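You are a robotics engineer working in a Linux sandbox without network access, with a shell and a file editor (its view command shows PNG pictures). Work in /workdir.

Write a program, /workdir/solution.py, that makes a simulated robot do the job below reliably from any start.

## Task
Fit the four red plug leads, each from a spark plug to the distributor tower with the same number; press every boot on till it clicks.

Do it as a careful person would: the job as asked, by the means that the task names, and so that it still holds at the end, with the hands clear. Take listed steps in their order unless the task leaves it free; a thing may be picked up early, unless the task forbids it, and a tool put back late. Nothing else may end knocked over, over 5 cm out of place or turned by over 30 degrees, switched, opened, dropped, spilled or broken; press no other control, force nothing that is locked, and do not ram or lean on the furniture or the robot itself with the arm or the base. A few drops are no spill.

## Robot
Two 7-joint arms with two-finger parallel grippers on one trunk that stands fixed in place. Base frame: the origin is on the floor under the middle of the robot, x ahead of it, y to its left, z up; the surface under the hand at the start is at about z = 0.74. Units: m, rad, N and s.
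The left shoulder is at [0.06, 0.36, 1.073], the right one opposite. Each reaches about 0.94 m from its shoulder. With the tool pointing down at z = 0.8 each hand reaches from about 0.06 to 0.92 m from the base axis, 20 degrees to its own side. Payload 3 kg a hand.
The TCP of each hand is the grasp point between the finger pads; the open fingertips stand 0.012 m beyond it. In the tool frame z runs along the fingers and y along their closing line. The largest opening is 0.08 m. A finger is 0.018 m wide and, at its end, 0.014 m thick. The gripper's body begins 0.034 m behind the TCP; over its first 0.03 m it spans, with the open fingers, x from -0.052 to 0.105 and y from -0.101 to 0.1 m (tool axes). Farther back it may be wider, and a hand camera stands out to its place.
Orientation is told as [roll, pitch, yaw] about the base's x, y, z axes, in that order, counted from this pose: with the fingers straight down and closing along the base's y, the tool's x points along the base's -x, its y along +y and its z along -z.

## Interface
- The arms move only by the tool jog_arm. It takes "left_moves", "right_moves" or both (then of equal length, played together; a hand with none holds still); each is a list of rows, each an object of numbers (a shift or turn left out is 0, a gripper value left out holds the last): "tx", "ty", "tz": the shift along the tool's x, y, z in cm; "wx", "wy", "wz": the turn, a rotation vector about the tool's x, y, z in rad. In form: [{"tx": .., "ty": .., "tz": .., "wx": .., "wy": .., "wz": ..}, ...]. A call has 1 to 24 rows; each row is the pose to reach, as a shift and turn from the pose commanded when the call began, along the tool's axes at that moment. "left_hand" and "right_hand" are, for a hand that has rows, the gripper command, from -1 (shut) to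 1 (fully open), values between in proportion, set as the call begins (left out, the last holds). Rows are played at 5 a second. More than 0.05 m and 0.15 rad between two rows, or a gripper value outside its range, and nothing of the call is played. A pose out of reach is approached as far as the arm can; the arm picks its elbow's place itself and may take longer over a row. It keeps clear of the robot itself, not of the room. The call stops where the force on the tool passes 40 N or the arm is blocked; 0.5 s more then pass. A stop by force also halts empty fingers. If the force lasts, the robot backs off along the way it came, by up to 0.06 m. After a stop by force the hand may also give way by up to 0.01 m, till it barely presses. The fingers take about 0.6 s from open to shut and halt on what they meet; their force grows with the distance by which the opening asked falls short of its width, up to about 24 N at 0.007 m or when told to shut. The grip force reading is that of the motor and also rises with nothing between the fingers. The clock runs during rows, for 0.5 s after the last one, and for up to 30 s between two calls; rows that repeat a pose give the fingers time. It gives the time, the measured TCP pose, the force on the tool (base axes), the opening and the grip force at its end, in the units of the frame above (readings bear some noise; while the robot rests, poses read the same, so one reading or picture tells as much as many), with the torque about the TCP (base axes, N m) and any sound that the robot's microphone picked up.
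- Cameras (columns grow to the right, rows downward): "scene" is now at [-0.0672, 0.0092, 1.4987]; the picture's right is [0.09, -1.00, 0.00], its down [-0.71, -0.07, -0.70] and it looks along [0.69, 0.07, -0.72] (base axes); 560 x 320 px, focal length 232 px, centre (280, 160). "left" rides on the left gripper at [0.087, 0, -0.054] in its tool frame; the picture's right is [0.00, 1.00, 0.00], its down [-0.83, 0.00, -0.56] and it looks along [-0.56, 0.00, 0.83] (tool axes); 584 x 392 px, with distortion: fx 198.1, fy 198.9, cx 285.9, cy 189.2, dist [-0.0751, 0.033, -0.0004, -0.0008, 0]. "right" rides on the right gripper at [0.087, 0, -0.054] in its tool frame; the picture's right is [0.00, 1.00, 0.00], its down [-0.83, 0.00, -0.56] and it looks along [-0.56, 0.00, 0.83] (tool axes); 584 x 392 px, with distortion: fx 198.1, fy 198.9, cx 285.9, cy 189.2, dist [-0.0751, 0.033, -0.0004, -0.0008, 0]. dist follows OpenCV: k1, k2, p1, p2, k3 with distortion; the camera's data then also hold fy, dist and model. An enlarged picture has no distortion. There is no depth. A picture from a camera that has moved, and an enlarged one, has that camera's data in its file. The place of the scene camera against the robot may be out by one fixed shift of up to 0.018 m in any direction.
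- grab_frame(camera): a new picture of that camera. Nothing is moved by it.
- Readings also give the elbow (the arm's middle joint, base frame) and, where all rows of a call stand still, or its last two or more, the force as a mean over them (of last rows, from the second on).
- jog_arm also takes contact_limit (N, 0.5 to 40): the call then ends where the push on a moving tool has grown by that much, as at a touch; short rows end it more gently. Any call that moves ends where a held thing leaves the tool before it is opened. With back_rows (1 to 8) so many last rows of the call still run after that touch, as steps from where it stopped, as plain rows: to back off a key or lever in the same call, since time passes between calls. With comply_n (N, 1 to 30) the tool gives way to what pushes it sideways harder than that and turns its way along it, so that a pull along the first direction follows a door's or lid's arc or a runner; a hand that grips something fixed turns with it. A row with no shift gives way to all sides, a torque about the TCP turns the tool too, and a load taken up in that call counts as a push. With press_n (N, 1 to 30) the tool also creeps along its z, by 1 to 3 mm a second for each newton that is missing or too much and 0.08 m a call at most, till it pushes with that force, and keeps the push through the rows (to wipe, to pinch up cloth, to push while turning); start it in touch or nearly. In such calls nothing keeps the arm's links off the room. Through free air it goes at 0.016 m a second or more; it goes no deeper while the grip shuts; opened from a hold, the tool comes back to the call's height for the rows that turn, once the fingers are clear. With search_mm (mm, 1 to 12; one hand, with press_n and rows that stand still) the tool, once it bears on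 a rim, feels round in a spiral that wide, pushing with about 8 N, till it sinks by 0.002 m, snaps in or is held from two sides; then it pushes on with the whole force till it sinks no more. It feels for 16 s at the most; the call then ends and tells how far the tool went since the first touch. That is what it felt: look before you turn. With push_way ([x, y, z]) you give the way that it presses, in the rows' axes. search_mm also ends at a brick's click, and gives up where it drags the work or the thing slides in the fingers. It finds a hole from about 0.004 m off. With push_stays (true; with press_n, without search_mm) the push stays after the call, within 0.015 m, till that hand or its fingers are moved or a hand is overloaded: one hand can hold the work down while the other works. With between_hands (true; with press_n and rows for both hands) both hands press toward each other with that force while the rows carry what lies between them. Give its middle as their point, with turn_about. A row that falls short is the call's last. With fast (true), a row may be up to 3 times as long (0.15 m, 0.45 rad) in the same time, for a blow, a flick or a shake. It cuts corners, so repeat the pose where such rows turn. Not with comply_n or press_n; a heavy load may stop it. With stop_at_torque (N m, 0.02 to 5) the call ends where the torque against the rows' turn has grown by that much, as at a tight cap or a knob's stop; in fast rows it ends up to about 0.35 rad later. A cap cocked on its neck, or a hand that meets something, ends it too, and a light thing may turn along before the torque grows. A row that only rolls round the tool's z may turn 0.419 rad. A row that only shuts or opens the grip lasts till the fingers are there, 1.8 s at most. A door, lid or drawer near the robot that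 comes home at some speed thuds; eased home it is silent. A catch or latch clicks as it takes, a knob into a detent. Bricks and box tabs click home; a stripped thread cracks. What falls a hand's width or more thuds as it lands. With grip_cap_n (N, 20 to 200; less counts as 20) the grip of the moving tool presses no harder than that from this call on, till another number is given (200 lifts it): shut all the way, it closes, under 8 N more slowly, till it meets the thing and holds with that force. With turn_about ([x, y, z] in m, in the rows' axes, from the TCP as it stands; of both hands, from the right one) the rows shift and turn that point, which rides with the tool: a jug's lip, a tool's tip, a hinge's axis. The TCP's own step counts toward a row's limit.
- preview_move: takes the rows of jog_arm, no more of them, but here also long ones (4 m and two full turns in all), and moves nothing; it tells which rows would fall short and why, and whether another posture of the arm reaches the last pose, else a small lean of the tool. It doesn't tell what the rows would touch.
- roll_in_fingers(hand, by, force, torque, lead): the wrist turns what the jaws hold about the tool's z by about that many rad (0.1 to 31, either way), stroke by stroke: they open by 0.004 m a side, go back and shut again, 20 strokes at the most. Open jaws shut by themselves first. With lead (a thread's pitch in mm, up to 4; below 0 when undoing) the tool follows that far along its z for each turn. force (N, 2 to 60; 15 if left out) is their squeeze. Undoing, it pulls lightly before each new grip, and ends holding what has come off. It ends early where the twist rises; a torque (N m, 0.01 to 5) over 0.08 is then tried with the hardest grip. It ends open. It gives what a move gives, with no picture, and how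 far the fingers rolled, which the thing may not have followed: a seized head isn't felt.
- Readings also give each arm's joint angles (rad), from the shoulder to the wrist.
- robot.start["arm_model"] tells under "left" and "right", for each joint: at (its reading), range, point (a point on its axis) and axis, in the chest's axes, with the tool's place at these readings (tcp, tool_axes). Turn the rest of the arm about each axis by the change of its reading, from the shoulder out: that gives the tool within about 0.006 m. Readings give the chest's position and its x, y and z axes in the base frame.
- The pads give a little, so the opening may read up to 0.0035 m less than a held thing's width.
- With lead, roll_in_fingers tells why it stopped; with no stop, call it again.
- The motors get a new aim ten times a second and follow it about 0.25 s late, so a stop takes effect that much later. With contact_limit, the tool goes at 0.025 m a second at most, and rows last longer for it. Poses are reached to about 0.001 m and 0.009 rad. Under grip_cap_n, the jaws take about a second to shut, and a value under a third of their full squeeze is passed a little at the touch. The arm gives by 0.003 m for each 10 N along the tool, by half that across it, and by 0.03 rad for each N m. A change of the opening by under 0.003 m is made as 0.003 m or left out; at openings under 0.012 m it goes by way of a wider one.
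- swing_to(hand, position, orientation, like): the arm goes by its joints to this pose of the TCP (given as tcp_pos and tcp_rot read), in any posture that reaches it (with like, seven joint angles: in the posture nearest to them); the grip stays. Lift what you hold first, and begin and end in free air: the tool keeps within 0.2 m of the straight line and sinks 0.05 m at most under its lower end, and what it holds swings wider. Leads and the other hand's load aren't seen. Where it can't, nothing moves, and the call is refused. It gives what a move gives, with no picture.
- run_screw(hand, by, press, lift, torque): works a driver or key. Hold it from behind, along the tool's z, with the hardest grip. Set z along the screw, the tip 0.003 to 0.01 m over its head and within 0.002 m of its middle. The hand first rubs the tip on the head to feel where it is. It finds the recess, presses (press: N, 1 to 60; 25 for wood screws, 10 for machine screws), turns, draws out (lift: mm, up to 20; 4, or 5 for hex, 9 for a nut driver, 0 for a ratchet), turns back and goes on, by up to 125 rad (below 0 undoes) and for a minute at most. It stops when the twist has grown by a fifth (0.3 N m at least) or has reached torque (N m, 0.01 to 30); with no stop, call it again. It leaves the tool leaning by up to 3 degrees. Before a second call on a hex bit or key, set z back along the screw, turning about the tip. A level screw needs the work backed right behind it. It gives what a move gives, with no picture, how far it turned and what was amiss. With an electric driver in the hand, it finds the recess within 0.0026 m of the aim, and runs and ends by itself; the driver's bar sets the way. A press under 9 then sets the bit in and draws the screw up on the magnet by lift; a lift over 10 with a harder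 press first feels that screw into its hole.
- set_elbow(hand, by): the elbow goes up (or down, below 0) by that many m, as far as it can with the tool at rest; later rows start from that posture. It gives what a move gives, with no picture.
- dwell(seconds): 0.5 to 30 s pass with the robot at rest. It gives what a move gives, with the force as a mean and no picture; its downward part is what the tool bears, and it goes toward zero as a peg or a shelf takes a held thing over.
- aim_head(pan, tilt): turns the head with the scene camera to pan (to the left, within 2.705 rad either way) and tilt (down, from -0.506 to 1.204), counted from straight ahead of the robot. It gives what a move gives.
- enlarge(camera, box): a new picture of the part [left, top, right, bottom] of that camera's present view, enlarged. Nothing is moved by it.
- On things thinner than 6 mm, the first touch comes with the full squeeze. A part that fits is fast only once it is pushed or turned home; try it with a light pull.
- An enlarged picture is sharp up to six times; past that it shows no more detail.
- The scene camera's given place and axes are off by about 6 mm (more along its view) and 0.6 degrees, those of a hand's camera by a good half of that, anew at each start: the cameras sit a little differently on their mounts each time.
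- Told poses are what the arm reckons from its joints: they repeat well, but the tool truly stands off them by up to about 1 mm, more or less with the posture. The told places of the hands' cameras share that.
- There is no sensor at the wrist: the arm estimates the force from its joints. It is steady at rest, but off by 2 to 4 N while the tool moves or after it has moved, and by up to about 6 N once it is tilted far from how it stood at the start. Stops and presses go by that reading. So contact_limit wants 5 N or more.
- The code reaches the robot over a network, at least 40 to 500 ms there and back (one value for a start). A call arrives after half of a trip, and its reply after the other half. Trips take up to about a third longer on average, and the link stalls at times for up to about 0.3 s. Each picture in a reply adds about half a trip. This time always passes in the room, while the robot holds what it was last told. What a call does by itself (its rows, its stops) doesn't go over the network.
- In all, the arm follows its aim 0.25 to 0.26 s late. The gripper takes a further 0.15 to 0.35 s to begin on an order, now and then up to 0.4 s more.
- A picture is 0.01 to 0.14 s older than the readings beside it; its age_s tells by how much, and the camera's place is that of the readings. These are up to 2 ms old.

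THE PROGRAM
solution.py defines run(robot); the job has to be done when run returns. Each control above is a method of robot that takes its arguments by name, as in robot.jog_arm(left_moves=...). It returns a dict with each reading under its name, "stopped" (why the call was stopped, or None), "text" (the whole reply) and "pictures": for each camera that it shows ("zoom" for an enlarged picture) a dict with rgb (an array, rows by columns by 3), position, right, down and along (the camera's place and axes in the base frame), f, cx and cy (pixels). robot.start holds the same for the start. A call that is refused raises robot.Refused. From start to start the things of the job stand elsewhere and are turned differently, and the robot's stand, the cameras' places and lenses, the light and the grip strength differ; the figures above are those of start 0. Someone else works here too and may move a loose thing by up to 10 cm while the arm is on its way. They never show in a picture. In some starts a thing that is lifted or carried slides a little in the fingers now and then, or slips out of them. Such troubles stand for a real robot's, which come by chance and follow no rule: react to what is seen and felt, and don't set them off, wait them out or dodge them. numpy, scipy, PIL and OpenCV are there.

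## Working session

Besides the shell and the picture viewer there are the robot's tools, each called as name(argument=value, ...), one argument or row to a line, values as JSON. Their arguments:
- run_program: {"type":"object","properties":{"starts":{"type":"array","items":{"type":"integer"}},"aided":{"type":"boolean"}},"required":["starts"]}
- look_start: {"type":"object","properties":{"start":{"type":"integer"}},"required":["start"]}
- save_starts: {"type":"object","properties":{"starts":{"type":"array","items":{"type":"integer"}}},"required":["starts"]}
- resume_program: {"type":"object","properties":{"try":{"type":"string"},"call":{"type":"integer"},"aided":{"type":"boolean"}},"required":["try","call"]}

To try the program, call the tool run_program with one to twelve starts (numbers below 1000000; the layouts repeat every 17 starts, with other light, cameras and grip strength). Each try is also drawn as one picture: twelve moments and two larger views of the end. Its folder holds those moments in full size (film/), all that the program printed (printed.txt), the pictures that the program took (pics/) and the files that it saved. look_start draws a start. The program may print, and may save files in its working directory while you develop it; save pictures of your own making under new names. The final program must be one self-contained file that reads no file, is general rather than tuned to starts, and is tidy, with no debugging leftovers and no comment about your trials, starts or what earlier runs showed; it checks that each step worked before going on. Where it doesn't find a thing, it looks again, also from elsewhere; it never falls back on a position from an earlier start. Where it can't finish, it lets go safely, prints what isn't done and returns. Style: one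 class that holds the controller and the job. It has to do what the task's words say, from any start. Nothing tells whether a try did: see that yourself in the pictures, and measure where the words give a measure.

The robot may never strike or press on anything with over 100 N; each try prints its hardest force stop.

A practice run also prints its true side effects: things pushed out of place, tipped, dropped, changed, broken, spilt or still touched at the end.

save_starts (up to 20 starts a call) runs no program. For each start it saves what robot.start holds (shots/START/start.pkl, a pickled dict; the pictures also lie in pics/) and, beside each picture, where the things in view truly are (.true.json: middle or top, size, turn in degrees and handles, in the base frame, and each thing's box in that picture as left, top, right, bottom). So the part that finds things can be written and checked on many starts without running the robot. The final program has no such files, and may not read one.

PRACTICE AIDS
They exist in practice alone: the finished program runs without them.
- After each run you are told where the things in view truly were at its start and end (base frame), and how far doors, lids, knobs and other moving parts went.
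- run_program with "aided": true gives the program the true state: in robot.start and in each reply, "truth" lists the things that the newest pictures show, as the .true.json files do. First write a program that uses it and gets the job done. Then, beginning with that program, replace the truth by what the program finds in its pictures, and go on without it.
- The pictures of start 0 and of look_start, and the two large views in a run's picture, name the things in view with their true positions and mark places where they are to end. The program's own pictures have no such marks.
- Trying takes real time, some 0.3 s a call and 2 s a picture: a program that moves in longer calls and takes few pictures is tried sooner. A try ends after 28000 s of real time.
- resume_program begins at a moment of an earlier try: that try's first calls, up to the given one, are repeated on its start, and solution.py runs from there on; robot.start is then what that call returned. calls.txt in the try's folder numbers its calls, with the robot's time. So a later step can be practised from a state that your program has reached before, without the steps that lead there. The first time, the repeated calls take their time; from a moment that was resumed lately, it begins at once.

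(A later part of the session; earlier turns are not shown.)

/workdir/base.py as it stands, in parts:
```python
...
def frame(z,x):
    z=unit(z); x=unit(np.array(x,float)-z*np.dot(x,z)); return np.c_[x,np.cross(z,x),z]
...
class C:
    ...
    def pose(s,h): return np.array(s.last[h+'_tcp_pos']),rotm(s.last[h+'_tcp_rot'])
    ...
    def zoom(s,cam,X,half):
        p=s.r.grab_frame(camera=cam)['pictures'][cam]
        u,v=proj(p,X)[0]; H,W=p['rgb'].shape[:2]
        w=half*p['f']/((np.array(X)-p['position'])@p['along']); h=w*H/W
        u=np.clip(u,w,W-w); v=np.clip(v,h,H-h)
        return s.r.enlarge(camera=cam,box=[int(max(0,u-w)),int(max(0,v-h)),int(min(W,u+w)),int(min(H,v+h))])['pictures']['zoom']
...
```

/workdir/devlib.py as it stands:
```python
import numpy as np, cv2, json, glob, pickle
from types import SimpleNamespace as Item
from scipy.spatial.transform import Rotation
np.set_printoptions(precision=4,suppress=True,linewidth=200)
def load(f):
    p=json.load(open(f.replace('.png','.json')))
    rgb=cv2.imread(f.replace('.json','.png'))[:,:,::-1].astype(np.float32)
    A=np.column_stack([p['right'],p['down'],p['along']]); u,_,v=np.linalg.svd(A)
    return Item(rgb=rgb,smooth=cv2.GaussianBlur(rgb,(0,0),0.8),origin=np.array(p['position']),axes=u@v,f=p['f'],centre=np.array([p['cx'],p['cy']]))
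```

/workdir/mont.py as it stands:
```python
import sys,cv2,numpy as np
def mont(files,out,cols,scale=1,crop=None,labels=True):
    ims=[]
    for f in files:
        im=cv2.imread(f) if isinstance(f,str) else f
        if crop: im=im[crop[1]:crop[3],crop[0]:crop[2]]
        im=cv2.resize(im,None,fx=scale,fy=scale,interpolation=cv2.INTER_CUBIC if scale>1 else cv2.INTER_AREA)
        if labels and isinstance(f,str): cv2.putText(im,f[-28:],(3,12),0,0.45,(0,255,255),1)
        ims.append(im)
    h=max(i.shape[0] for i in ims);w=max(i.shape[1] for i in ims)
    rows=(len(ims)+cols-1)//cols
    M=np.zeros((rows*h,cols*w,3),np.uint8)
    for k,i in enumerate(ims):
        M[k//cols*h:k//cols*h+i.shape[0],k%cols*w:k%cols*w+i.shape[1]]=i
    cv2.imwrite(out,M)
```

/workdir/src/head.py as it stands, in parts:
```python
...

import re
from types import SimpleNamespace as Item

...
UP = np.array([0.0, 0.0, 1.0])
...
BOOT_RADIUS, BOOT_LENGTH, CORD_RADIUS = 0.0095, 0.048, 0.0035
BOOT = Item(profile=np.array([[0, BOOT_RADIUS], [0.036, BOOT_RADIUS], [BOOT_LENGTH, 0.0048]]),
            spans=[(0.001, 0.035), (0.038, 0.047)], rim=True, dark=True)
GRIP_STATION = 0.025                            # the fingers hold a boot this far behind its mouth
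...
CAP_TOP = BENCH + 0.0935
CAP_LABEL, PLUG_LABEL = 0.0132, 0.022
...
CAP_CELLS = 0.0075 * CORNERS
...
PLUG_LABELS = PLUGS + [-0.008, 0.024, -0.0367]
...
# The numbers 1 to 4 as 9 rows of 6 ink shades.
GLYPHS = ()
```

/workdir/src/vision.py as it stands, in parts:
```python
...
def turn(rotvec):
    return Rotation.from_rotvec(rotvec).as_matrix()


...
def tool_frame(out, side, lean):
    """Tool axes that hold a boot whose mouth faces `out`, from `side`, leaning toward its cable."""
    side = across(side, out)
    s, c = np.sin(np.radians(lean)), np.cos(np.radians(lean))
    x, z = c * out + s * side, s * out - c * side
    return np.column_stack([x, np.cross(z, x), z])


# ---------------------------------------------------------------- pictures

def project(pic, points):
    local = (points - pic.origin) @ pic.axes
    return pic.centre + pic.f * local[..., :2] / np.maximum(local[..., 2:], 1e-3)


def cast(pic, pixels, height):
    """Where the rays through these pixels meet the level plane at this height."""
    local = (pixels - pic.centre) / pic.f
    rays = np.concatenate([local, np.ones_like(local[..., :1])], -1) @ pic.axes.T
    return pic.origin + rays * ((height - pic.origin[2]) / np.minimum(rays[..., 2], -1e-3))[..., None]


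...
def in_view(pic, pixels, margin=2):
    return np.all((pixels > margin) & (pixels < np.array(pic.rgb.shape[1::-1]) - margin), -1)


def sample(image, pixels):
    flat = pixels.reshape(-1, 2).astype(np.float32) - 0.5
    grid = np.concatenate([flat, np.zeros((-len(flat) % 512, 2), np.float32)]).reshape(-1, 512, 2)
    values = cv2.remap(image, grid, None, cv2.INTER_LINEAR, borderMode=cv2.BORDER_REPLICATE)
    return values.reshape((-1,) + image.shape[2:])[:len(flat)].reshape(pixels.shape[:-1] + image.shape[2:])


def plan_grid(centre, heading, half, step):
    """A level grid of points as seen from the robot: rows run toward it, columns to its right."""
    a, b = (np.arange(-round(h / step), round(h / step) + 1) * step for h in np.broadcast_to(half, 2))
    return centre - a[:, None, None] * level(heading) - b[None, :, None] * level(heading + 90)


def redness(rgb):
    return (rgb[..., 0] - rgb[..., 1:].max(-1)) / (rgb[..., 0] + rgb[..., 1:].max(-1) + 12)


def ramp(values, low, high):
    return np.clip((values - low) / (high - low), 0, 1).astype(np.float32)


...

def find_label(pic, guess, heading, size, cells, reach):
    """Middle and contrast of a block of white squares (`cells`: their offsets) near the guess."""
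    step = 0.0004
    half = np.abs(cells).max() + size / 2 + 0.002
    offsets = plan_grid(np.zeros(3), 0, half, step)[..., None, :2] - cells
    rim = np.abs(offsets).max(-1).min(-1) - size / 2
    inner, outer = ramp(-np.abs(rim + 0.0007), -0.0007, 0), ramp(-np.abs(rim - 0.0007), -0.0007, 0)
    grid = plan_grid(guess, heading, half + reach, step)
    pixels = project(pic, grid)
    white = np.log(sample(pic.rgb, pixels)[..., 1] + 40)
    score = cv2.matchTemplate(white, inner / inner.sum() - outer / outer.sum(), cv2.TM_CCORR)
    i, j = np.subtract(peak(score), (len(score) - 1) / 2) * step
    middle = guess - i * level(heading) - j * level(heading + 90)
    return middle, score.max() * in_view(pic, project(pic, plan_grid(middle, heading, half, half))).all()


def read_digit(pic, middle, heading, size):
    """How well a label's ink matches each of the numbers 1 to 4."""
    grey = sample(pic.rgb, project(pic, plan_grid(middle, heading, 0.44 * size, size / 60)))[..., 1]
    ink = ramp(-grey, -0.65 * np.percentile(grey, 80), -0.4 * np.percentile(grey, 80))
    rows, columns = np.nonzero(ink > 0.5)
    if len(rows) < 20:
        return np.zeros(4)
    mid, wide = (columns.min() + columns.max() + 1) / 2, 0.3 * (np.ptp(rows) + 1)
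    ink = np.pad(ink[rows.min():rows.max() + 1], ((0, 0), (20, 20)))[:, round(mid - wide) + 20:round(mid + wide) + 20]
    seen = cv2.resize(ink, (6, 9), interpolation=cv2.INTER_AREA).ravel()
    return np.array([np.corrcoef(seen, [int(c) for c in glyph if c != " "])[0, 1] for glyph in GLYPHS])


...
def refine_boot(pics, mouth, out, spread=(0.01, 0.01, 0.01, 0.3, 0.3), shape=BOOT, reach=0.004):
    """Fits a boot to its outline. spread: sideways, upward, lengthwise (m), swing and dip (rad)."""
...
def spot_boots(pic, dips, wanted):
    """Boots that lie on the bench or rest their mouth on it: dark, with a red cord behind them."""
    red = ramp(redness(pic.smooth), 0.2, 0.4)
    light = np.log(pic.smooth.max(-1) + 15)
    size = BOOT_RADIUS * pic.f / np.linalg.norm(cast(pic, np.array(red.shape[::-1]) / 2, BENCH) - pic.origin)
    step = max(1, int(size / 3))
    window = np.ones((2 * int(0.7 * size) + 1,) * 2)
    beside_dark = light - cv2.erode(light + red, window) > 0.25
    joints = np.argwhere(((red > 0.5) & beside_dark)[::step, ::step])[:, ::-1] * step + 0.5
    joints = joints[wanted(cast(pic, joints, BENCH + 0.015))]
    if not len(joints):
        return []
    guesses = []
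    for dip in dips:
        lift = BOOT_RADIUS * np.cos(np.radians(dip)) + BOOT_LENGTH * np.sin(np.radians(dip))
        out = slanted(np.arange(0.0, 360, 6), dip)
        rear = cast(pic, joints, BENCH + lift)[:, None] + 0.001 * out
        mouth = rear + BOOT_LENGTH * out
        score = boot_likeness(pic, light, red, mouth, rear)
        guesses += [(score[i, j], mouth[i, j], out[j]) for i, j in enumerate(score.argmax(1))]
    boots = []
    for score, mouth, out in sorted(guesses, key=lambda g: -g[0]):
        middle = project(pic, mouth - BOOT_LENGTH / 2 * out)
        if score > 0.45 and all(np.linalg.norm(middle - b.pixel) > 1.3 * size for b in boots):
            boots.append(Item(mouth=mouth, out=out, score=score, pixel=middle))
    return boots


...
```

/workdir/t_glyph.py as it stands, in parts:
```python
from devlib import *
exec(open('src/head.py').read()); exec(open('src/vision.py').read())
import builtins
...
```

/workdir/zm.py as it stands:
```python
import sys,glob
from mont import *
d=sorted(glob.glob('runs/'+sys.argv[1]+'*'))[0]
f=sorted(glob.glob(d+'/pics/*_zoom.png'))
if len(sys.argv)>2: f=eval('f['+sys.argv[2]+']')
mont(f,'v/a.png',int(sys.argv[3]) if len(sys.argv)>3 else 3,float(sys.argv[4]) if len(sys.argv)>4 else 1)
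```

```bash
cd /workdir; ls runs; ls runs/008_start2 runs/008_start2/pics | head -70; ls shots/0 shots/0/pics; cat shots/0/pics/*scene.true.json | head -c 3500; nproc; free -g
```

```text
002_start0
003_start1
003_start2
003_start3
003_start4
003_start5
003_start6
003_start7
003_start8
004_start0
005_start0
006_start0
007_start0
008_start12
008_start2
008_start6
runs/008_start2:
calls.txt
film
film.png
pics
printed.txt
solution.py

runs/008_start2/pics:
000_left.json
000_left.png
000_right.json
000_right.png
000_scene.json
000_scene.png
001_scene.json
001_scene.png
002_zoom.json
002_zoom.png
005_left.json
005_left.png
006_zoom.json
006_zoom.png
009_left.json
009_left.png
010_zoom.json
010_zoom.png
012_left.json
012_left.png
014_zoom.json
014_zoom.png
016_left.json
016_left.png
017_zoom.json
017_zoom.png
019_left.json
019_left.png
020_zoom.json
020_zoom.png
024_right.json
024_right.png
025_zoom.json
025_zoom.png
028_right.json
028_right.png
029_zoom.json
029_zoom.png
031_right.json
031_right.png
032_zoom.json
032_zoom.png
034_right.json
034_right.png
035_zoom.json
035_zoom.png
038_right.json
038_right.png
039_zoom.json
039_zoom.png
shots/0:
pics
start.pkl

shots/0/pics:
000_left.json
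000_left.png
000_left.true.json
000_right.json
000_right.png
000_right.true.json
000_scene.json
000_scene.png
000_scene.true.json
{"time_s": 0.0, "things": [{"name": "plug lead", "centre": [0.461, 0.014, 0.745], "corners": [[0.439, 0.177, 0.749], [0.483, -0.15, 0.749], [0.483, -0.15, 0.749], [0.439, 0.177, 0.749]], "top_z": 0.75, "box": [249, 195, 336, 201]}, {"name": "lead boot", "centre": [0.436, 0.199, 0.749], "size": [0.019, 0.019, 0.048], "yaw": 8.0, "tilt": 90, "foot_top_z": [0.74, 0.759], "box": [236, 197, 250, 202]}, {"name": "lead boot", "centre": [0.486, -0.172, 0.749], "size": [0.019, 0.019, 0.048], "yaw": -173.0, "tilt": 90, "foot_top_z": [0.74, 0.759], "box": [336, 193, 349, 199]}, {"name": "plug lead", "centre": [0.619, 0.106, 0.745], "corners": [[0.62, 0.271, 0.749], [0.619, -0.059, 0.749], [0.619, -0.059, 0.749], [0.62, 0.271, 0.749]], "top_z": 0.75, "box": [236, 162, 312, 169]}, {"name": "lead boot", "centre": [0.62, 0.293, 0.749], "size": [0.019, 0.019, 0.048], "yaw": 2.0, "tilt": 90, "foot_top_z": [0.74, 0.759], "box": [224, 160, 236, 165]}, {"name": "lead boot", "centre": [0.619, -0.081, 0.749], "size": [0.019, 0.019, 0.048], "yaw": 179.0, "tilt": 90, "foot_top_z": [0.74, 0.759], "box": [312, 166, 323, 171]}, {"name": "plug lead", "centre": [0.547, 0.013, 0.745], "corners": [[0.549, 0.178, 0.749], [0.545, -0.152, 0.749], [0.545, -0.152, 0.749], [0.549, 0.178, 0.749]], "top_z": 0.75, "box": [254, 176, 335, 184]}, {"name": "lead boot", "centre": [0.55, 0.2, 0.749], "size": [0.019, 0.019, 0.048], "yaw": 0.0, "tilt": 90, "foot_top_z": [0.74, 0.759], "box": [242, 174, 254, 179]}, {"name": "lead boot", "centre": [0.544, -0.174, 0.749], "size": [0.019, 0.019, 0.048], "yaw": 178.0, "tilt": 90, "foot_top_z": [0.74, 0.759], "box": [335, 181, 348, 187]}, {"name":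 "plug lead", "centre": [0.637, 0.013, 0.749], "corners": [[0.633, 0.179, 0.751], [0.641, -0.152, 0.749], [0.641, -0.152, 0.749], [0.633, 0.179, 0.751]], "top_z": 0.752, "box": [257, 161, 334, 167]}, {"name": "lead boot", "centre": [0.633, 0.2, 0.75], "size": [0.019, 0.019, 0.048], "yaw": -169.0, "tilt": 88, "foot_top_z": [0.738, 0.762], "box": [246, 159, 257, 164]}, {"name": "lead boot", "centre": [0.642, -0.174, 0.749], "size": [0.019, 0.019, 0.048], "yaw": 1.0, "tilt": 90, "foot_top_z": [0.738, 0.76], "box": [333, 164, 345, 169]}, {"name": "sold label", "centre": [0.808, 0.36, 0.815], "size": [0.076, 0.114, 0.0], "yaw": -90.0, "tilt": 0, "foot_top_z": [0.814, 0.816], "box": [213, 116, 234, 131]}, {"name": "red tape gun", "centre": [0.602, 0.424, 0.769], "size": [0.307, 0.125, 0.058], "yaw": 10.0, "tilt": 0, "foot_top_z": [0.74, 0.798], "handles": [[0.513, 0.391, 0.769]], "box": [183, 132, 218, 191]}, {"name": "label feeder", "centre": [0.834, 0.36, 0.777], "size": [0.12, 0.118, 0.075], "yaw": -90.0, "tilt": 0, "foot_top_z": [0.74, 0.815], "box": [211, 113, 242, 139]}]}2
               total        used        free      shared  buff/cache   available
Mem:               3           0           3           0           0           3
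Swap:              0           0           0
```

```bash
cd /workdir; python3 -c "
from mont import *
mont([f'shots/{i}/pics/000_scene.png' for i in range(17)],'v/a.png',4,1.9,crop=(160,50,420,230))"; python3 - <<'E'
import pickle
s=pickle.load(open('/workdir/shots/0/start.pkl','rb'))
print(s.keys()); print(s['arm_model'])
E
```

```text
dict_keys(['stopped', 'text', 'clock', 'left_tcp_pos', 'left_tcp_rot', 'left_contact_force', 'left_torque', 'left_gripper_width', 'left_grasp_force', 'left_joint angles', 'left_elbow', 'right_tcp_pos', 'right_tcp_rot', 'right_contact_force', 'right_torque', 'right_gripper_width', 'right_grasp_force', 'right_joint angles', 'right_elbow', 'chest position', 'chest axes', 'head pan, tilt', 'pictures', 'arm_model'])
{'left': {'at': [0.06737, -0.06685, 0.10786, 1.97519, 0.0075, 1.2329, 0.17296], 'range': [[-2.86234, 2.86234], [-1.72788, 1.72788], [-2.86234, 2.86234], [0.10472, 3.03687], [-2.86234, 2.86234], [-0.57596, 3.12414], [-3.64774, 2.07694]], 'point': [[0.06, 0.36, 0.0], [0.06, 0.36, 0.0], [0.0389, 0.3614, 0.3153], [0.12, 0.347, 0.3208], [0.5037, 0.2796, 0.2713], [0.5037, 0.2796, 0.2713], [0.5904, 0.2645, 0.1643]], 'axis': [[0.0, 0.0, -1.0], [0.0673, 0.9977, 0.0], [0.0667, -0.0045, -0.9978], [0.1741, 0.9847, 0.0072], [-0.9295, 0.1619, 0.3315], [0.1717, 0.9852, 0.0002], [0.0, -0.0002, 1.0]], 'slides': [False, False, False, False, False, False, False], 'tcp': [0.5904, 0.2645, 0.0643], 'tool_axes': [[-1.0, -0.0003, 0.0], [-0.0003, 1.0, 0.0002], [0.0, 0.0002, -1.0]]}, 'right': {'at': [0.27332, -0.11414, 0.10559, 2.03645, 0.01292, 1.21841, 0.37437], 'range': [[-2.86234, 2.86234], [-1.72788, 1.72788], [-2.86234, 2.86234], [0.10472, 3.03687], [-2.86234, 2.86234], [-0.57596, 3.12414], [-3.64774, 2.07694]], 'point': [[0.06, -0.36, 0.0], [0.06,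 -0.36, 0.0], [0.0253, -0.3697, 0.3139], [0.1015, -0.3393, 0.3233], [0.4631, -0.1963, 0.2683], [0.4631, -0.1963, 0.2683], [0.545, -0.1642, 0.1613]], 'axis': [[0.0, 0.0, 1.0], [-0.2699, 0.9629, 0.0], [-0.1097, -0.0308, 0.9935], [-0.3693, 0.9292, -0.012], [0.8738, 0.3428, -0.3449], [-0.3652, 0.9309, 0.0001], [0.0003, 0.0002, -1.0]], 'slides': [False, False, False, False, False, False, False], 'tcp': [0.5451, -0.1641, 0.0613], 'tool_axes': [[-1.0, 0.0005, -0.0003], [0.0005, 1.0, 0.0002], [0.0003, 0.0002, -1.0]]}}
```

View /workdir/v/a.png

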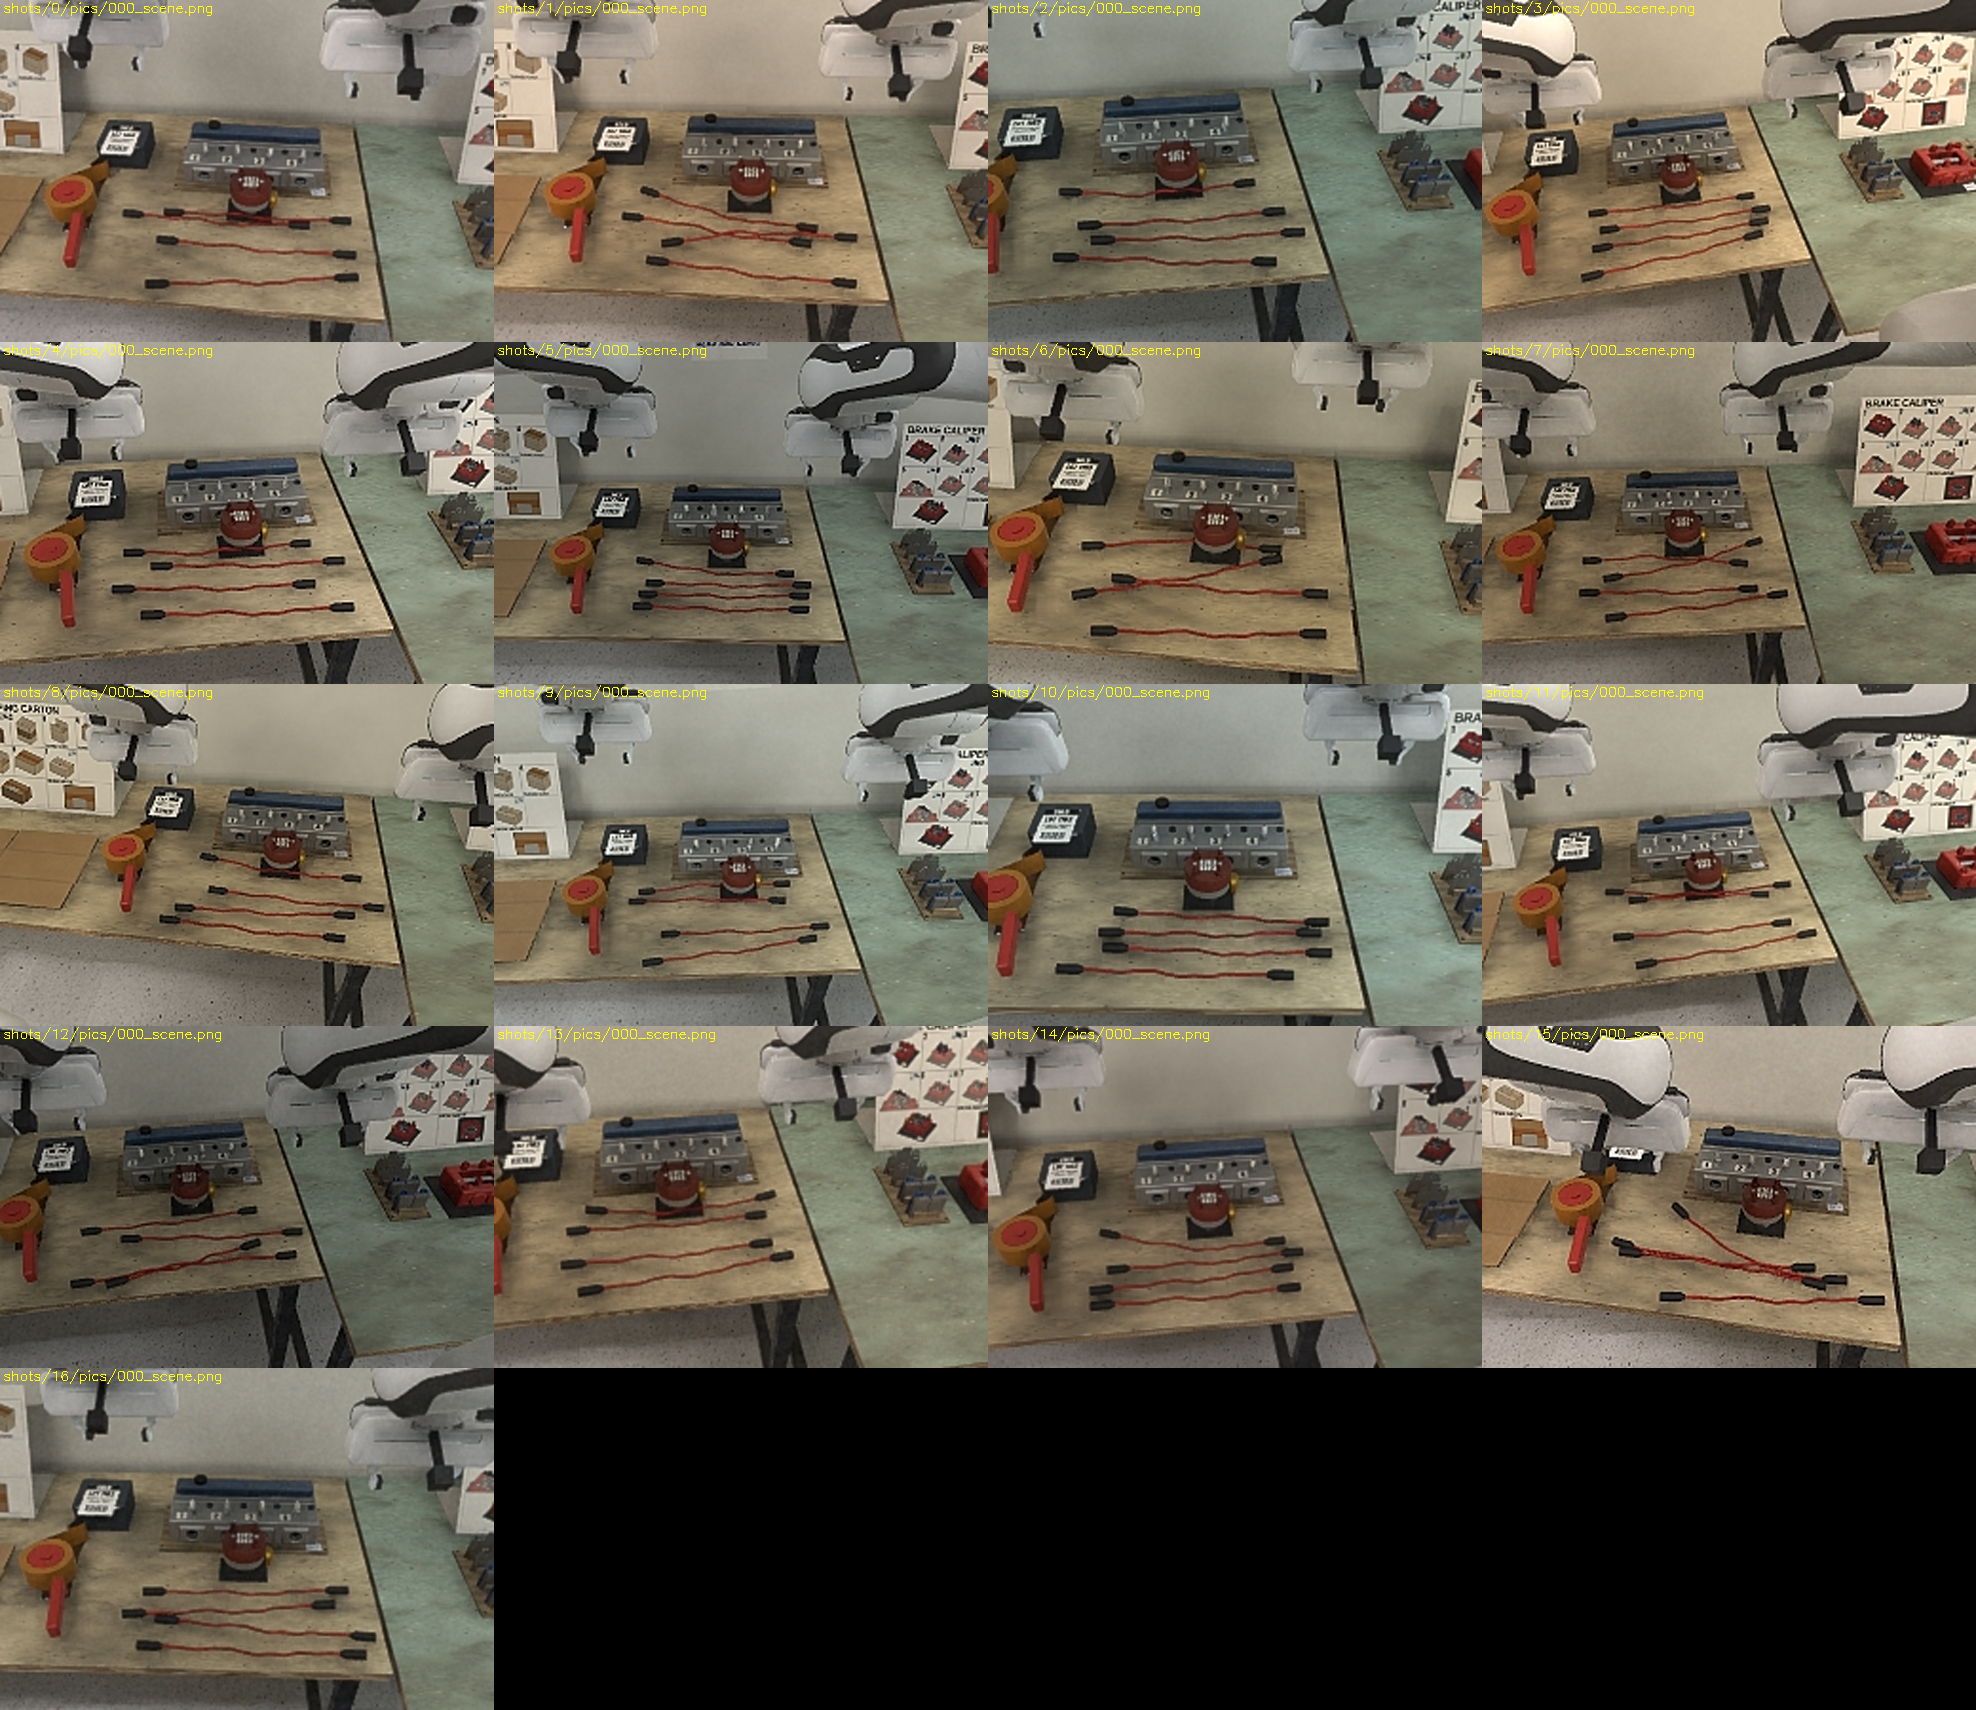

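```bash
cd /workdir; for r in 004 005 006 007; do echo $r; ls runs/${r}*/pics/*zoom.png | wc -l; done; cat t3.py t4.py; python3 zm.py 006_start0 : 4 0.8
```

```text
004
8
005
11
006
6
007
6
def held(c,h,X,azim,th=np.radians(45)):
    R=grip_frame(-UP,az(azim),th)
    return np.array(X)+UP*0.024+az(azim)*0.0065,R
def run(robot):
    c=C(robot)
    th=np.radians(45)
    b=np.array([0.436,0.199,0.7495]); m=az(98)
    R=grip_frame(m,UP,th); p=b+UP*0.0065
    c.both({'left':[(p+UP*0.1,R)],'right':[(np.array([0.49,-0.25,0.95]),grip_frame(az(-83),UP,0))]},left_hand=-0.1,right_hand=-0.1)
    c.move('left',p,R,step=0.02)
    c.grip('left',-1)
    c.both({'left':[(p+UP*0.03,R),(p+UP*0.07-m*0.03,grip_frame(m,UP,-0.2))]})
    r=robot.grab_frame(camera='right')
    t=[x for x in r['truth'] if x['name']=='lead boot']; t=min(t,key=lambda x:np.linalg.norm(np.array(x['centre'])-[0.486,-0.172,0.75])); print(t)
    b=np.array(t['centre']); b[2]=0.7495; m=az(t['yaw']+90)
    if m[1]>0: m=-m
    R=grip_frame(m,UP,th); p=b+UP*0.0065
    c.move('right',p+UP*0.06,R)
    c.move('right',p,R,step=0.02)
    c.zoom('scene',[0.5,0,0.85],0.35)
    c.grip('right',-1)
    c.both({'right':[(p+UP*0.03,R),(p+UP*0.07-m*0.03,grip_frame(m,UP,-0.2))]})
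    c.both({'left':[held(c,'left',[0.48,0.1,0.92],90)],'right':[held(c,'right',[0.48,-0.1,0.92],-90)]})
    c.zoom('scene',[0.5,0,0.95],0.35)
    c.both({'left':[held(c,'left',[0.682,0.05,0.92],100),held(c,'left',[0.682,0.05,0.868],100)],'right':[held(c,'right',[0.72,-0.12,0.92],-90)]*2})
    c.zoom('scene',[0.7,0,0.95],0.25)
    c.zoom('scene',[0.682,0.05,0.87],0.08)
    c.zoom('left',[0.682,0.05,0.87],0.05)
    c.zoom('right',[0.682,0.05,0.87],0.05)
def rel(c,h,d,n=1,**kw):
    p,R=c.pose(h); d=R.T@np.array(d)*100
    c.last=c.r.jog_arm(**{h+'_moves':[dict(tx=float(d[0]*(k+1)/n),ty=float(d[1]*(k+1)/n),tz=float(d[2]*(k+1)/n)) for k in range(n)]},**kw); c.show(h)
def run(robot):
    c=C(robot)
    c.last=robot.dwell(seconds=0.5); c.show('left')
    rel(c,'left',[0,0,-0.008])
    for k in range(12):
        rel(c,'left',[0,0,-0.0025])
        if k in (1,4,7): robot.enlarge(camera='left',box=[200,110,380,230])
        if c.last['stopped'] or c.last['left_contact_force'][2]>28: break
    robot.enlarge(camera='left',box=[200,110,380,230])
    print(c.last['text'])
    for k in range(8):
        rel(c,'left',[0,0,0.003])
    robot.enlarge(camera='left',box=[200,110,380,230])
```

View /workdir/v/a.png

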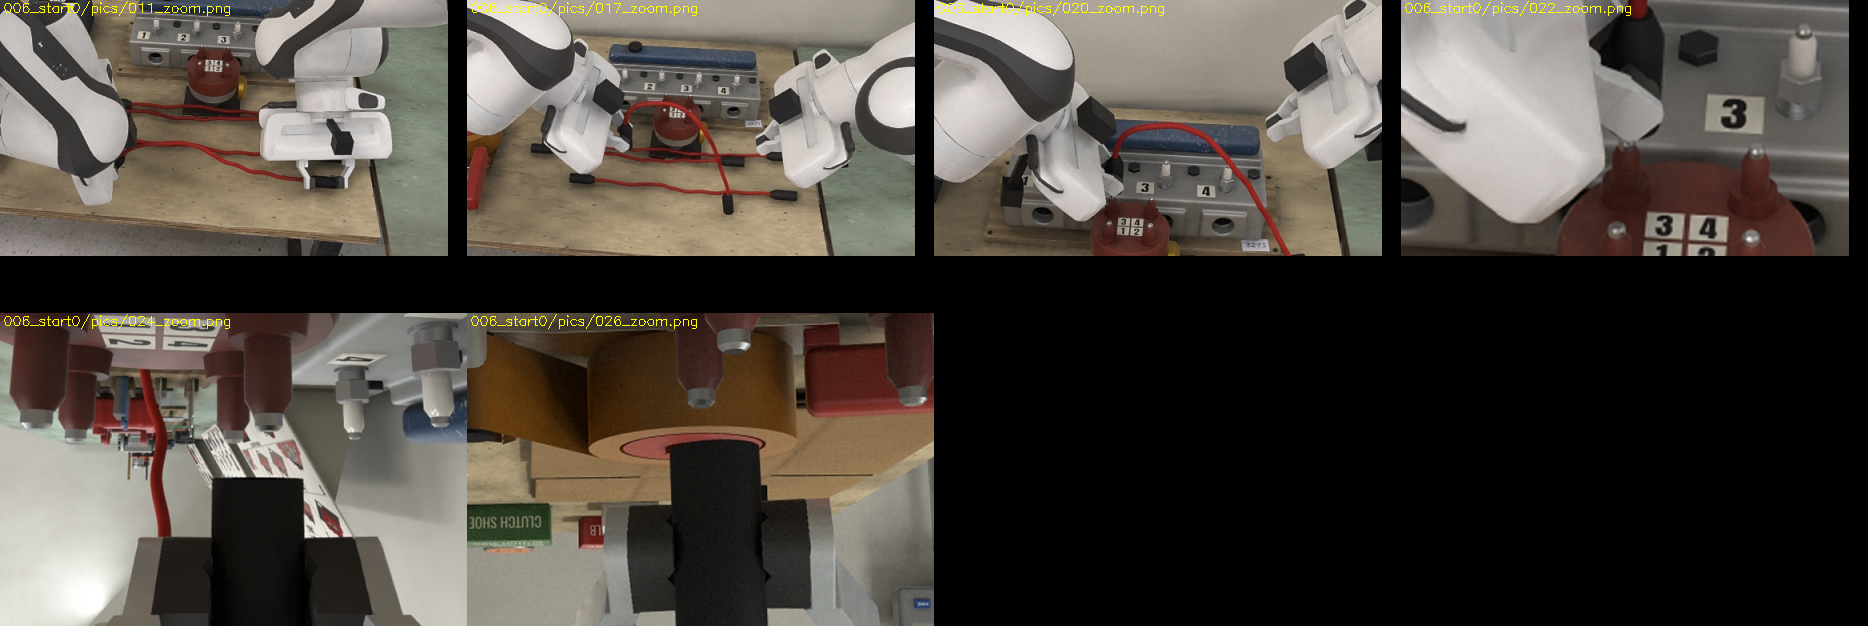

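```bash
cd /workdir; python3 - <<'E'
import json,glob
for f in ['runs/008_start2/pics/005_left.json','runs/008_start2/pics/006_zoom.json','runs/008_start2/pics/001_scene.json','runs/008_start2/pics/002_zoom.json']:
    print(json.load(open(f)))
E
head -c 1500 runs/008_start2/calls.txt; echo; cat runs/007_start0/printed.txt | cut -c1-260 | head -60
```

```text
{'position': [0.6268, -0.0151, 1.0236], 'right': [0.0011, 1.0, 0.0016], 'down': [0.6519, -0.002, 0.7583], 'along': [0.7583, 0.0003, -0.6519], 'f': 198.1, 'cx': 285.9, 'cy': 189.2, 'fy': 198.9, 'dist': [-0.0751, 0.033, -0.0004, -0.0008, 0], 'model': 'radial', 'age_s': 0.042}
{'position': [0.6269, -0.0149, 1.0237], 'right': [0.001, 1.0, 0.0016], 'down': [0.6517, -0.0018, 0.7585], 'along': [0.7585, 0.0003, -0.6517], 'f': 372.1, 'cx': 294.8, 'cy': 301.7, 'age_s': 0.035}
{'position': [-0.067, -0.0108, 1.4993], 'right': [-0.1099, -0.9939, 0.0], 'down': [-0.7091, 0.0784, -0.7007], 'along': [0.6964, -0.077, -0.7135], 'f': 257.9, 'cx': 280.0, 'cy': 160.0, 'age_s': 0.052}
{'position': [-0.067, -0.0107, 1.4993], 'right': [-0.1099, -0.9939, 0.0], 'down': [-0.7092, 0.0784, -0.7007], 'along': [0.6964, -0.077, -0.7135], 'f': 859.8, 'cx': 360.0, 'cy': 195.0, 'age_s': 0.035}
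1 0.2 s grab_frame
2 0.3 s enlarge
3 2.1 s jog_arm
4 5.1 s jog_arm
5 5.2 s grab_frame
6 5.3 s enlarge
7 8.4 s jog_arm
8 8.5 s grab_frame
9 8.6 s enlarge
10 10.3 s jog_arm
11 10.4 s grab_frame
12 10.6 s enlarge
13 12.0 s jog_arm
14 12.1 s grab_frame
15 12.2 s enlarge
16 14.8 s jog_arm
17 15.0 s grab_frame
18 15.1 s enlarge
19 18.2 s jog_arm
20 21.9 s jog_arm
21 22.0 s grab_frame
22 22.2 s enlarge
23 24.5 s jog_arm
24 24.6 s grab_frame
25 24.7 s enlarge
26 27.2 s jog_arm
27 27.3 s grab_frame
28 27.5 s enlarge
29 29.0 s jog_arm
30 29.1 s grab_frame
31 29.3 s enlarge
32 31.9 s jog_arm
33 32.0 s grab_frame
34 32.2 s enlarge

left 27.2 [0.6811, 0.0565, 0.8925] [0.003, -0.784, -1.4] F [-0.7, 1.8, -0.5] w 0.0182 24.0 q [-0.466, 0.852, 0.935, 1.93, 0.257, 0.319, -1.471]  ['stops so far: 1, the hardest at 42 N']
left 28.1 [0.6814, 0.0568, 0.8851] [0.005, -0.786, -1.4] F [-1.6, 0.9, -0.4] w 0.0182 23.9 q [-0.461, 0.867, 0.93, 1.927, 0.251, 0.309, -1.478]  ['stops so far: 1, the hardest at 42 N']
left 28.9 [0.6812, 0.0566, 0.882] [0.003, -0.786, -1.4] F [-1.4, 1.0, -0.1] w 0.0182 24.3 q [-0.459, 0.874, 0.927, 1.927, 0.251, 0.307, -1.482]  ['stops so far: 1, the hardest at 42 N']
left 29.7 [0.6811, 0.0568, 0.8795] [0.003, -0.786, -1.4] F [-1.8, 1.4, 1.4] w 0.0182 24.0 q [-0.457, 0.88, 0.925, 1.925, 0.25, 0.304, -1.484]  ['stops so far: 1, the hardest at 42 N']
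left 30.7 [0.6814, 0.0568, 0.8777] [0.003, -0.786, -1.4] F [-1.0, 1.1, 1.4] w 0.0182 23.6 q [-0.456, 0.883, 0.923, 1.923, 0.248, 0.3, -1.485]  ['stops so far: 1, the hardest at 42 N']
left 31.5 [0.6816, 0.057, 0.876] [0.005, -0.786, -1.402] F [0.1, 1.5, 4.1] w 0.0182 23.9 q [-0.456, 0.887, 0.922, 1.923, 0.246, 0.297, -1.487]  ['stops so far: 1, the hardest at 42 N']
left 32.3 [0.6823, 0.0573, 0.8747] [0.007, -0.783, -1.402] F [0.2, 3.0, 7.1] w 0.0182 24.1 q [-0.452, 0.89, 0.918, 1.92, 0.244, 0.297, -1.487]  ['stops so far: 1, the hardest at 42 N']
left 33.3 [0.6829, 0.0585, 0.872] [0.009, -0.783, -1.4] F [1.8, 3.9, 6.5] w 0.0182 23.7 q [-0.452, 0.895, 0.916, 1.92, 0.243, 0.291, -1.491]  ['stops so far: 1, the hardest at 42 N']
left 34.2 [0.683, 0.0585, 0.8695] [0.011, -0.784, -1.4] F [3.0, 4.1, 7.8] w 0.0182 24.4 q [-0.45, 0.901, 0.915, 1.918, 0.243, 0.286, -1.492]  ['stops so far: 1, the hardest at 42 N']
left 35.0 [0.6832, 0.0585, 0.8685] [0.012, -0.786, -1.401] F [1.4, 3.9, 12.0] w 0.0182 23.2 q [-0.45, 0.904, 0.915, 1.918, 0.241, 0.284, -1.496]  ['stops so far: 1, the hardest at 42 N']
left 36.0 [0.6829, 0.0585, 0.8677] [0.012, -0.786, -1.401] F [0.8, 4.3, 14.8] w 0.0182 24.0 q [-0.45, 0.906, 0.915, 1.918, 0.241, 0.283, -1.497]  ['stops so far: 1, the hardest at 42 N']
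left 36.8 [0.6832, 0.0584, 0.8643] [0.011, -0.787, -1.402] F [1.1, 4.8, 13.0] w 0.0182 24.3 q [-0.45, 0.915, 0.913, 1.916, 0.239, 0.279, -1.499]  ['heard: snap', 'stops so far: 1, the hardest at 42 N']
left 37.7 [0.683, 0.0586, 0.8633] [0.012, -0.787, -1.402] F [0.0, 4.6, 15.8] w 0.0182 23.2 q [-0.45, 0.918, 0.911, 1.915, 0.237, 0.279, -1.501]  ['stops so far: 1, the hardest at 42 N']
left 38.5 [0.683, 0.0587, 0.8632] [0.012, -0.789, -1.403] F [-1.5, 5.1, 22.4] w 0.0182 23.8 q [-0.452, 0.92, 0.913, 1.915, 0.237, 0.278, -1.504]  ['stops so far: 1, the hardest at 42 N']
clock: 38.5
left_tcp_pos: [0.683, 0.0587, 0.8632]
left_tcp_rot: [0.012, -0.789, -1.403]
left_contact_force: [-1.5, 5.1, 22.4]
left_torque: [-0.32, -0.37, -0.32]
left_gripper_width: 0.0182
left_grasp_force: 23.8
left_joint angles: [-0.452, 0.92, 0.913, 1.915, 0.237, 0.278, -1.504]
left_elbow: [0.342, 0.4238, 1.2241]
right_tcp_pos: [0.7194, -0.1266, 0.9426]
right_tcp_rot: [0.009, -0.787, 1.562]
right_contact_force: [-2.0, 0.2, -0.5]
right_torque: [0.16, -0.23, 0.11]
right_gripper_width: 0.0
right_grasp_force: 18.1
right_joint angles: [-0.738, 1.075, 1.182, 1.742, -0.251, 0.719, -1.302]
right_elbow: [0.3279, -0.5011, 1.1961]
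left joints allow a turn about the tool's z of: [2.967, -4.014]
chest position: [-0.0004, 0.0001, 1.0731]
chest axes: [[1.0, 0.0, 0.0005], [0.0, 1.0, -0.0001], [-0.0005, 0.0001, 1.0]]
head pan, tilt: [0.094, 0.799]
stops so far: 1, the hardest at 42 N
left 39.5 [0.683, 0.0587, 0.8632] [0.011, -0.789, -1.402] F [0.3, 4.5, 15.8] w 0.0182 23.8 q [-0.452, 0.92, 0.913, 1.915, 0.237, 0.279, -1.503]  ['stops so far: 1, the hardest at 42 N']
left 40.3 [0.683, 0.0587, 0.8632] [0.009, -0.789, -1.4] F [1.4, 4.4, 9.4] w 0.0182 24.5 q [-0.45, 0.918, 0.913, 1.915, 0.237, 0.279, -1.501]  ['stops so far: 1, the hardest at 42 N']
left 41.1 [0.683, 0.0586, 0.8632] [0.006, -0.787, -1.396] F [3.0, 3.9, 2.8] w 0.0182 24.0 q [-0.449, 0.916, 0.911, 1.915, 0.237, 0.281, -1.497]  ['stops so far: 1, the hardest at 42 N']
left 42.0 [0.683, 0.0586, 0.8633] [0.003, -0.784, -1.394] F [4.8, 3.5, -3.8] w 0.0182 24.2 q [-0.447, 0.913, 0.909, 1.915, 0.237, 0.283, -1.494]  ['stops so far: 1, the hardest at 42 N']
left 42.8 [0.683, 0.0584, 0.8642] [0.004, -0.782, -1.394] F [5.6, 3.3, -8.9] w 0.0182 23.9 q [-0.445, 0.908, 0.908, 1.915, 0.237, 0.284, -1.491]  ['stops so far: 1, the hardest at 42 N']
left 43.6 [0.6831, 0.0584, 0.871] [0.009, -0.782, -1.398] F [2.8, 3.7, -2.4] w 0.0182 23.7 q [-0.45, 0.895, 0.915, 1.92, 0.239, 0.29, -1.485]  ['stops so far: 1, the hardest at 42 N']
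left 44.4 [0.6822, 0.0576, 0.8746] [0.007, -0.783, -1.4] F [1.5, 2.4, 0.7] w 0.0182 24.3 q [-0.454, 0.888, 0.92, 1.923, 0.241, 0.295, -1.484]  ['heard: pop', 'stops so far: 1, the hardest at 42 N']
left 45.2 [0.6811, 0.0565, 0.8774] [0.003, -0.784, -1.4] F [0.7, 2.4, -1.6] w 0.0182 23.9 q [-0.457, 0.883, 0.923, 1.925, 0.243, 0.3, -1.48]  ['stops so far: 1, the hardest at 42 N']
```

```bash
cd /workdir; python3 - <<'E'
s=open('src/head.py').read()
s=s.replace('''BOOT = Item(profile=np.array([[0, BOOT_RADIUS], [0.036, BOOT_RADIUS], [BOOT_LENGTH, 0.0048]]),
            spans=[(0.001, 0.035), (0.038, 0.047)], rim=True, dark=True)''','''BOOT = Item(profile=np.array([[0, BOOT_RADIUS], [0.038, BOOT_RADIUS], [BOOT_LENGTH, 0.0055]]),
            spans=[(0.001, 0.037), (0.04, 0.047)], rim=True, dark=True)
HELD_BOOT = Item(**{**vars(BOOT), "spans": [(0.001, 0.012), (0.04, 0.047)]})''')
s=s.replace('GLYPHS = ()','''GLYPHS = ("003850 049950 014950 003950 003950 003950 003950 003950 002950",
          "069960 397794 593395 131494 001880 007820 069200 299542 499994",
          "069860 397793 241494 002891 002891 120494 592394 496793 169950",
          "007991 029992 058792 085592 192592 491692 697995 355895 000581")

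# The gripper without its fingers, as boxes (least and greatest corner) in the tool's frame.
HAND_BOXES = np.array([[[-0.022, -0.103, -0.104], [0.032, 0.103, -0.035]],
                       [[-0.052, -0.017, -0.085], [-0.02, 0.017, -0.047]],
                       [[0.072, -0.013, -0.083], [0.105, 0.013, -0.05]],
                       [[0.028, -0.008, -0.1], [0.08, 0.008, -0.07]],
                       [[-0.055, -0.055, -0.3], [0.055, 0.055, -0.104]]])
FINGER_BOXES = np.array([[[-0.009, 0, -0.004], [0.009, 0.014, 0.012]],
                         [[-0.01, 0, -0.02], [0.01, 0.02, -0.004]],
                         [[-0.011, 0, -0.035], [0.011, 0.026, -0.02]]])
''')
s=s.replace("import re\n","")
open('src/head.py','w').write(s)
s=open('src/vision.py').read()
s=s.replace('''

# ---------------------------------------------------------------- pictures
''','''

def plain_hold(lean):
    """A boot in the fingers, in the tool's frame, with the fingertips level with its underside."""
    s, c = np.sin(np.radians(lean)), np.cos(np.radians(lean))
    rise = 0.012 * c + 0.009 * abs(s) + 0.001 - BOOT_RADIUS
    out = np.array([c, 0, s])
    return Item(mouth=GRIP_STATION * out - rise * np.array([s, 0, -c]), out=out)


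def lean_of(hold):
    return np.degrees(np.arctan2(hold.out[2], hold.out[0]))


def holding_pose(hold, mouth, out, side):
    """The tool's pose at which a boot held like this has the given mouth and direction."""
    axes = tool_frame(out, side, lean_of(hold))
    return mouth - axes @ hold.mouth, axes


def shifted(pose, by):
    return pose[0] + by, pose[1]


def balls(start, end, radius, step=0.006):
    """A chain of balls (x, y, z, radius) from one point to another."""
    points = np.linspace(start, end, 2 + int(np.linalg.norm(end - start) / step))
    return np.column_stack([points, np.broadcast_to(radius, len(points))])


def boot_balls(boot):
    return balls(boot.mouth - 0.007 * boot.out, boot.mouth - 0.039 * boot.out, BOOT_RADIUS)


def clearance(pose, opening, obstacles):
    """The least gap between the hand and a list of balls."""
    finger = FINGER_BOXES + [0, opening / 2, 0]
    boxes = np.concatenate([HAND_BOXES, finger, finger * [1, -1, 1]])
    near = obstacles[np.linalg.norm(obstacles[:, :3] - pose[0], axis=1) < 0.35]
    local = (near[:, :3] - pose[0]) @ pose[1]
    beyond = np.abs(local[:, None] - boxes.mean(1)) - np.ptp(boxes, axis=1) / 2
    distance = np.linalg.norm(np.maximum(beyond, 0), axis=-1) + np.minimum(beyond.max(-1), 0)
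    return np.min(distance - near[:, 3:], initial=1.0)


# ---------------------------------------------------------------- pictures

def picture(data):
    rgb = np.asarray(data["rgb"], np.float32)
    axes = Rotation.from_matrix(np.column_stack([data["right"], data["down"], data["along"]])).as_matrix()
    return Item(rgb=rgb, smooth=cv2.GaussianBlur(rgb, (0, 0), 0.8), origin=np.array(data["position"]),
                axes=axes, f=data["f"], centre=np.array([data["cx"], data["cy"]]))

''')
s=s.replace('''def find_label(''','''def find_caps(pic):
    """The three likeliest places of the distributor cap: a red disc with a pale middle."""
    grid = plan_grid(np.array([0.65, 0, CAP_TOP]), 0, (0.35, 0.5), 0.002)
    pixels = project(pic, grid)
    red = ramp(redness(sample(pic.smooth, pixels)), 0.15, 0.3) * in_view(pic, pixels)
    radius = np.linalg.norm(plan_grid(np.zeros(3), 0, 0.04, 0.002), axis=-1)
    ring, middle = (radius > 0.022) & (radius < 0.04), radius < 0.012
    score = cv2.filter2D(red, -1, ring / ring.sum() - 0.7 * middle / middle.sum())
    places = []
    for _ in range(3):
        places.append(grid.reshape(-1, 3)[score.argmax()])
        score[np.linalg.norm(grid - places[-1], axis=-1) < 0.05] = -1
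    return places


def find_label(''')
s=s.replace('''def read_digit(''','''def find_labels(pic, guess, heading, heights, reach):
    """The cap's label block and the four plug labels: their pixels, and their contrasts."""
    cap, contrast = max((find_label(pic, cast(pic, project(pic, guess), guess[2] + height), heading,
                                    CAP_LABEL, CAP_CELLS, reach) for height in heights), key=lambda found: found[1])
    found = [(cap, contrast)] + [find_label(pic, cap + turn(np.radians(heading) * UP) @ offset, heading,
                                            PLUG_LABEL, np.zeros((1, 2)), 0.7 * reach) for offset in PLUG_LABELS]
    return project(pic, np.array([place for place, _ in found])), np.array([contrast for _, contrast in found])


def read_digit(''')
s=s.replace('''        middle = project(pic, mouth - BOOT_LENGTH / 2 * out)
        if score > 0.45 and all(np.linalg.norm(middle - b.pixel) > 1.3 * size for b in boots):
            boots.append(Item(mouth=mouth, out=out, score=score, pixel=middle))
''','''        if score < 0.5:
            break
        spine = project(pic, np.linspace(mouth, mouth - BOOT_LENGTH * out, 9))
        if all(np.linalg.norm(spine[4] - b.spine, axis=1).min() > 1.1 * size for b in boots):
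            boots.append(Item(mouth=mouth, out=out, score=score, spine=spine))
''')
open('src/vision.py','w').write(s)
E
cat > t_survey.py <<'E'
from devlib import *
import sys,time
exec(open('src/head.py').read()); exec(open('src/vision.py').read())
from mont import mont
ims=[]
for f in sorted(glob.glob('runs/00[238]*/pics/*zoom.json')):
    d=json.load(open(f))
    if d['position'][2]<1.4 or d['f']>1000: continue
    p=load(f.replace('.json','.png'))
    t=time.time()
    D=find_caps(p)
    bs=spot_boots(p,[0],lambda X:(X[:,0]<D[0][0]+.08)&(np.abs(X[:,1]-D[0][1])<.33))
    rs=[refine_boot([p],b.mouth,b.out,(.004,.001,.004,.2,.05),reach=.003) for b in bs]
    print(f,d['f'],np.round(D[0],3),round(time.time()-t,2),[(round(float(b.score),2),round(float(r.share),2)) for b,r in zip(bs,rs)])
    im=cv2.resize(p.rgb[:,:,::-1].astype(np.uint8),None,fx=1.5,fy=1.5)
    for r in rs:
        a,b=project(p,np.array([r.mouth,r.mouth-.048*r.out]))*1.5
        cv2.line(im,tuple(a.astype(int)),tuple(b.astype(int)),(0,255,0),1); cv2.circle(im,tuple(a.astype(int)),2,(0,255,255),-1)
    ims.append(im)
mont(ims[:12],'v/a.png',3,0.8)
E
python3 t_survey.py
```

```text
runs/008_start12/pics/002_zoom.json 862.2 [ 0.732 -0.018  0.834] 1.51 [(1.0, 1.0), (1.0, 1.0), (1.0, 0.97), (1.0, 1.0), (1.0, 1.0), (1.0, 1.0), (0.66, 0.43)]
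runs/008_start2/pics/002_zoom.json 859.8 [ 0.75  -0.018  0.834] 1.19 [(1.0, 1.0), (1.0, 1.0), (1.0, 1.0), (1.0, 1.0), (0.99, 1.0), (0.98, 1.0), (0.97, 0.96), (0.95, 0.96), (0.72, 0.65), (0.61, 0.49), (0.6, 0.23)]
runs/008_start6/pics/002_zoom.json 868.7 [0.676 0.074 0.834] 0.64 [(0.99, 1.0), (0.99, 0.99), (0.85, 0.79), (0.84, 0.98), (0.74, 0.08), (0.7, 0.36)]
```

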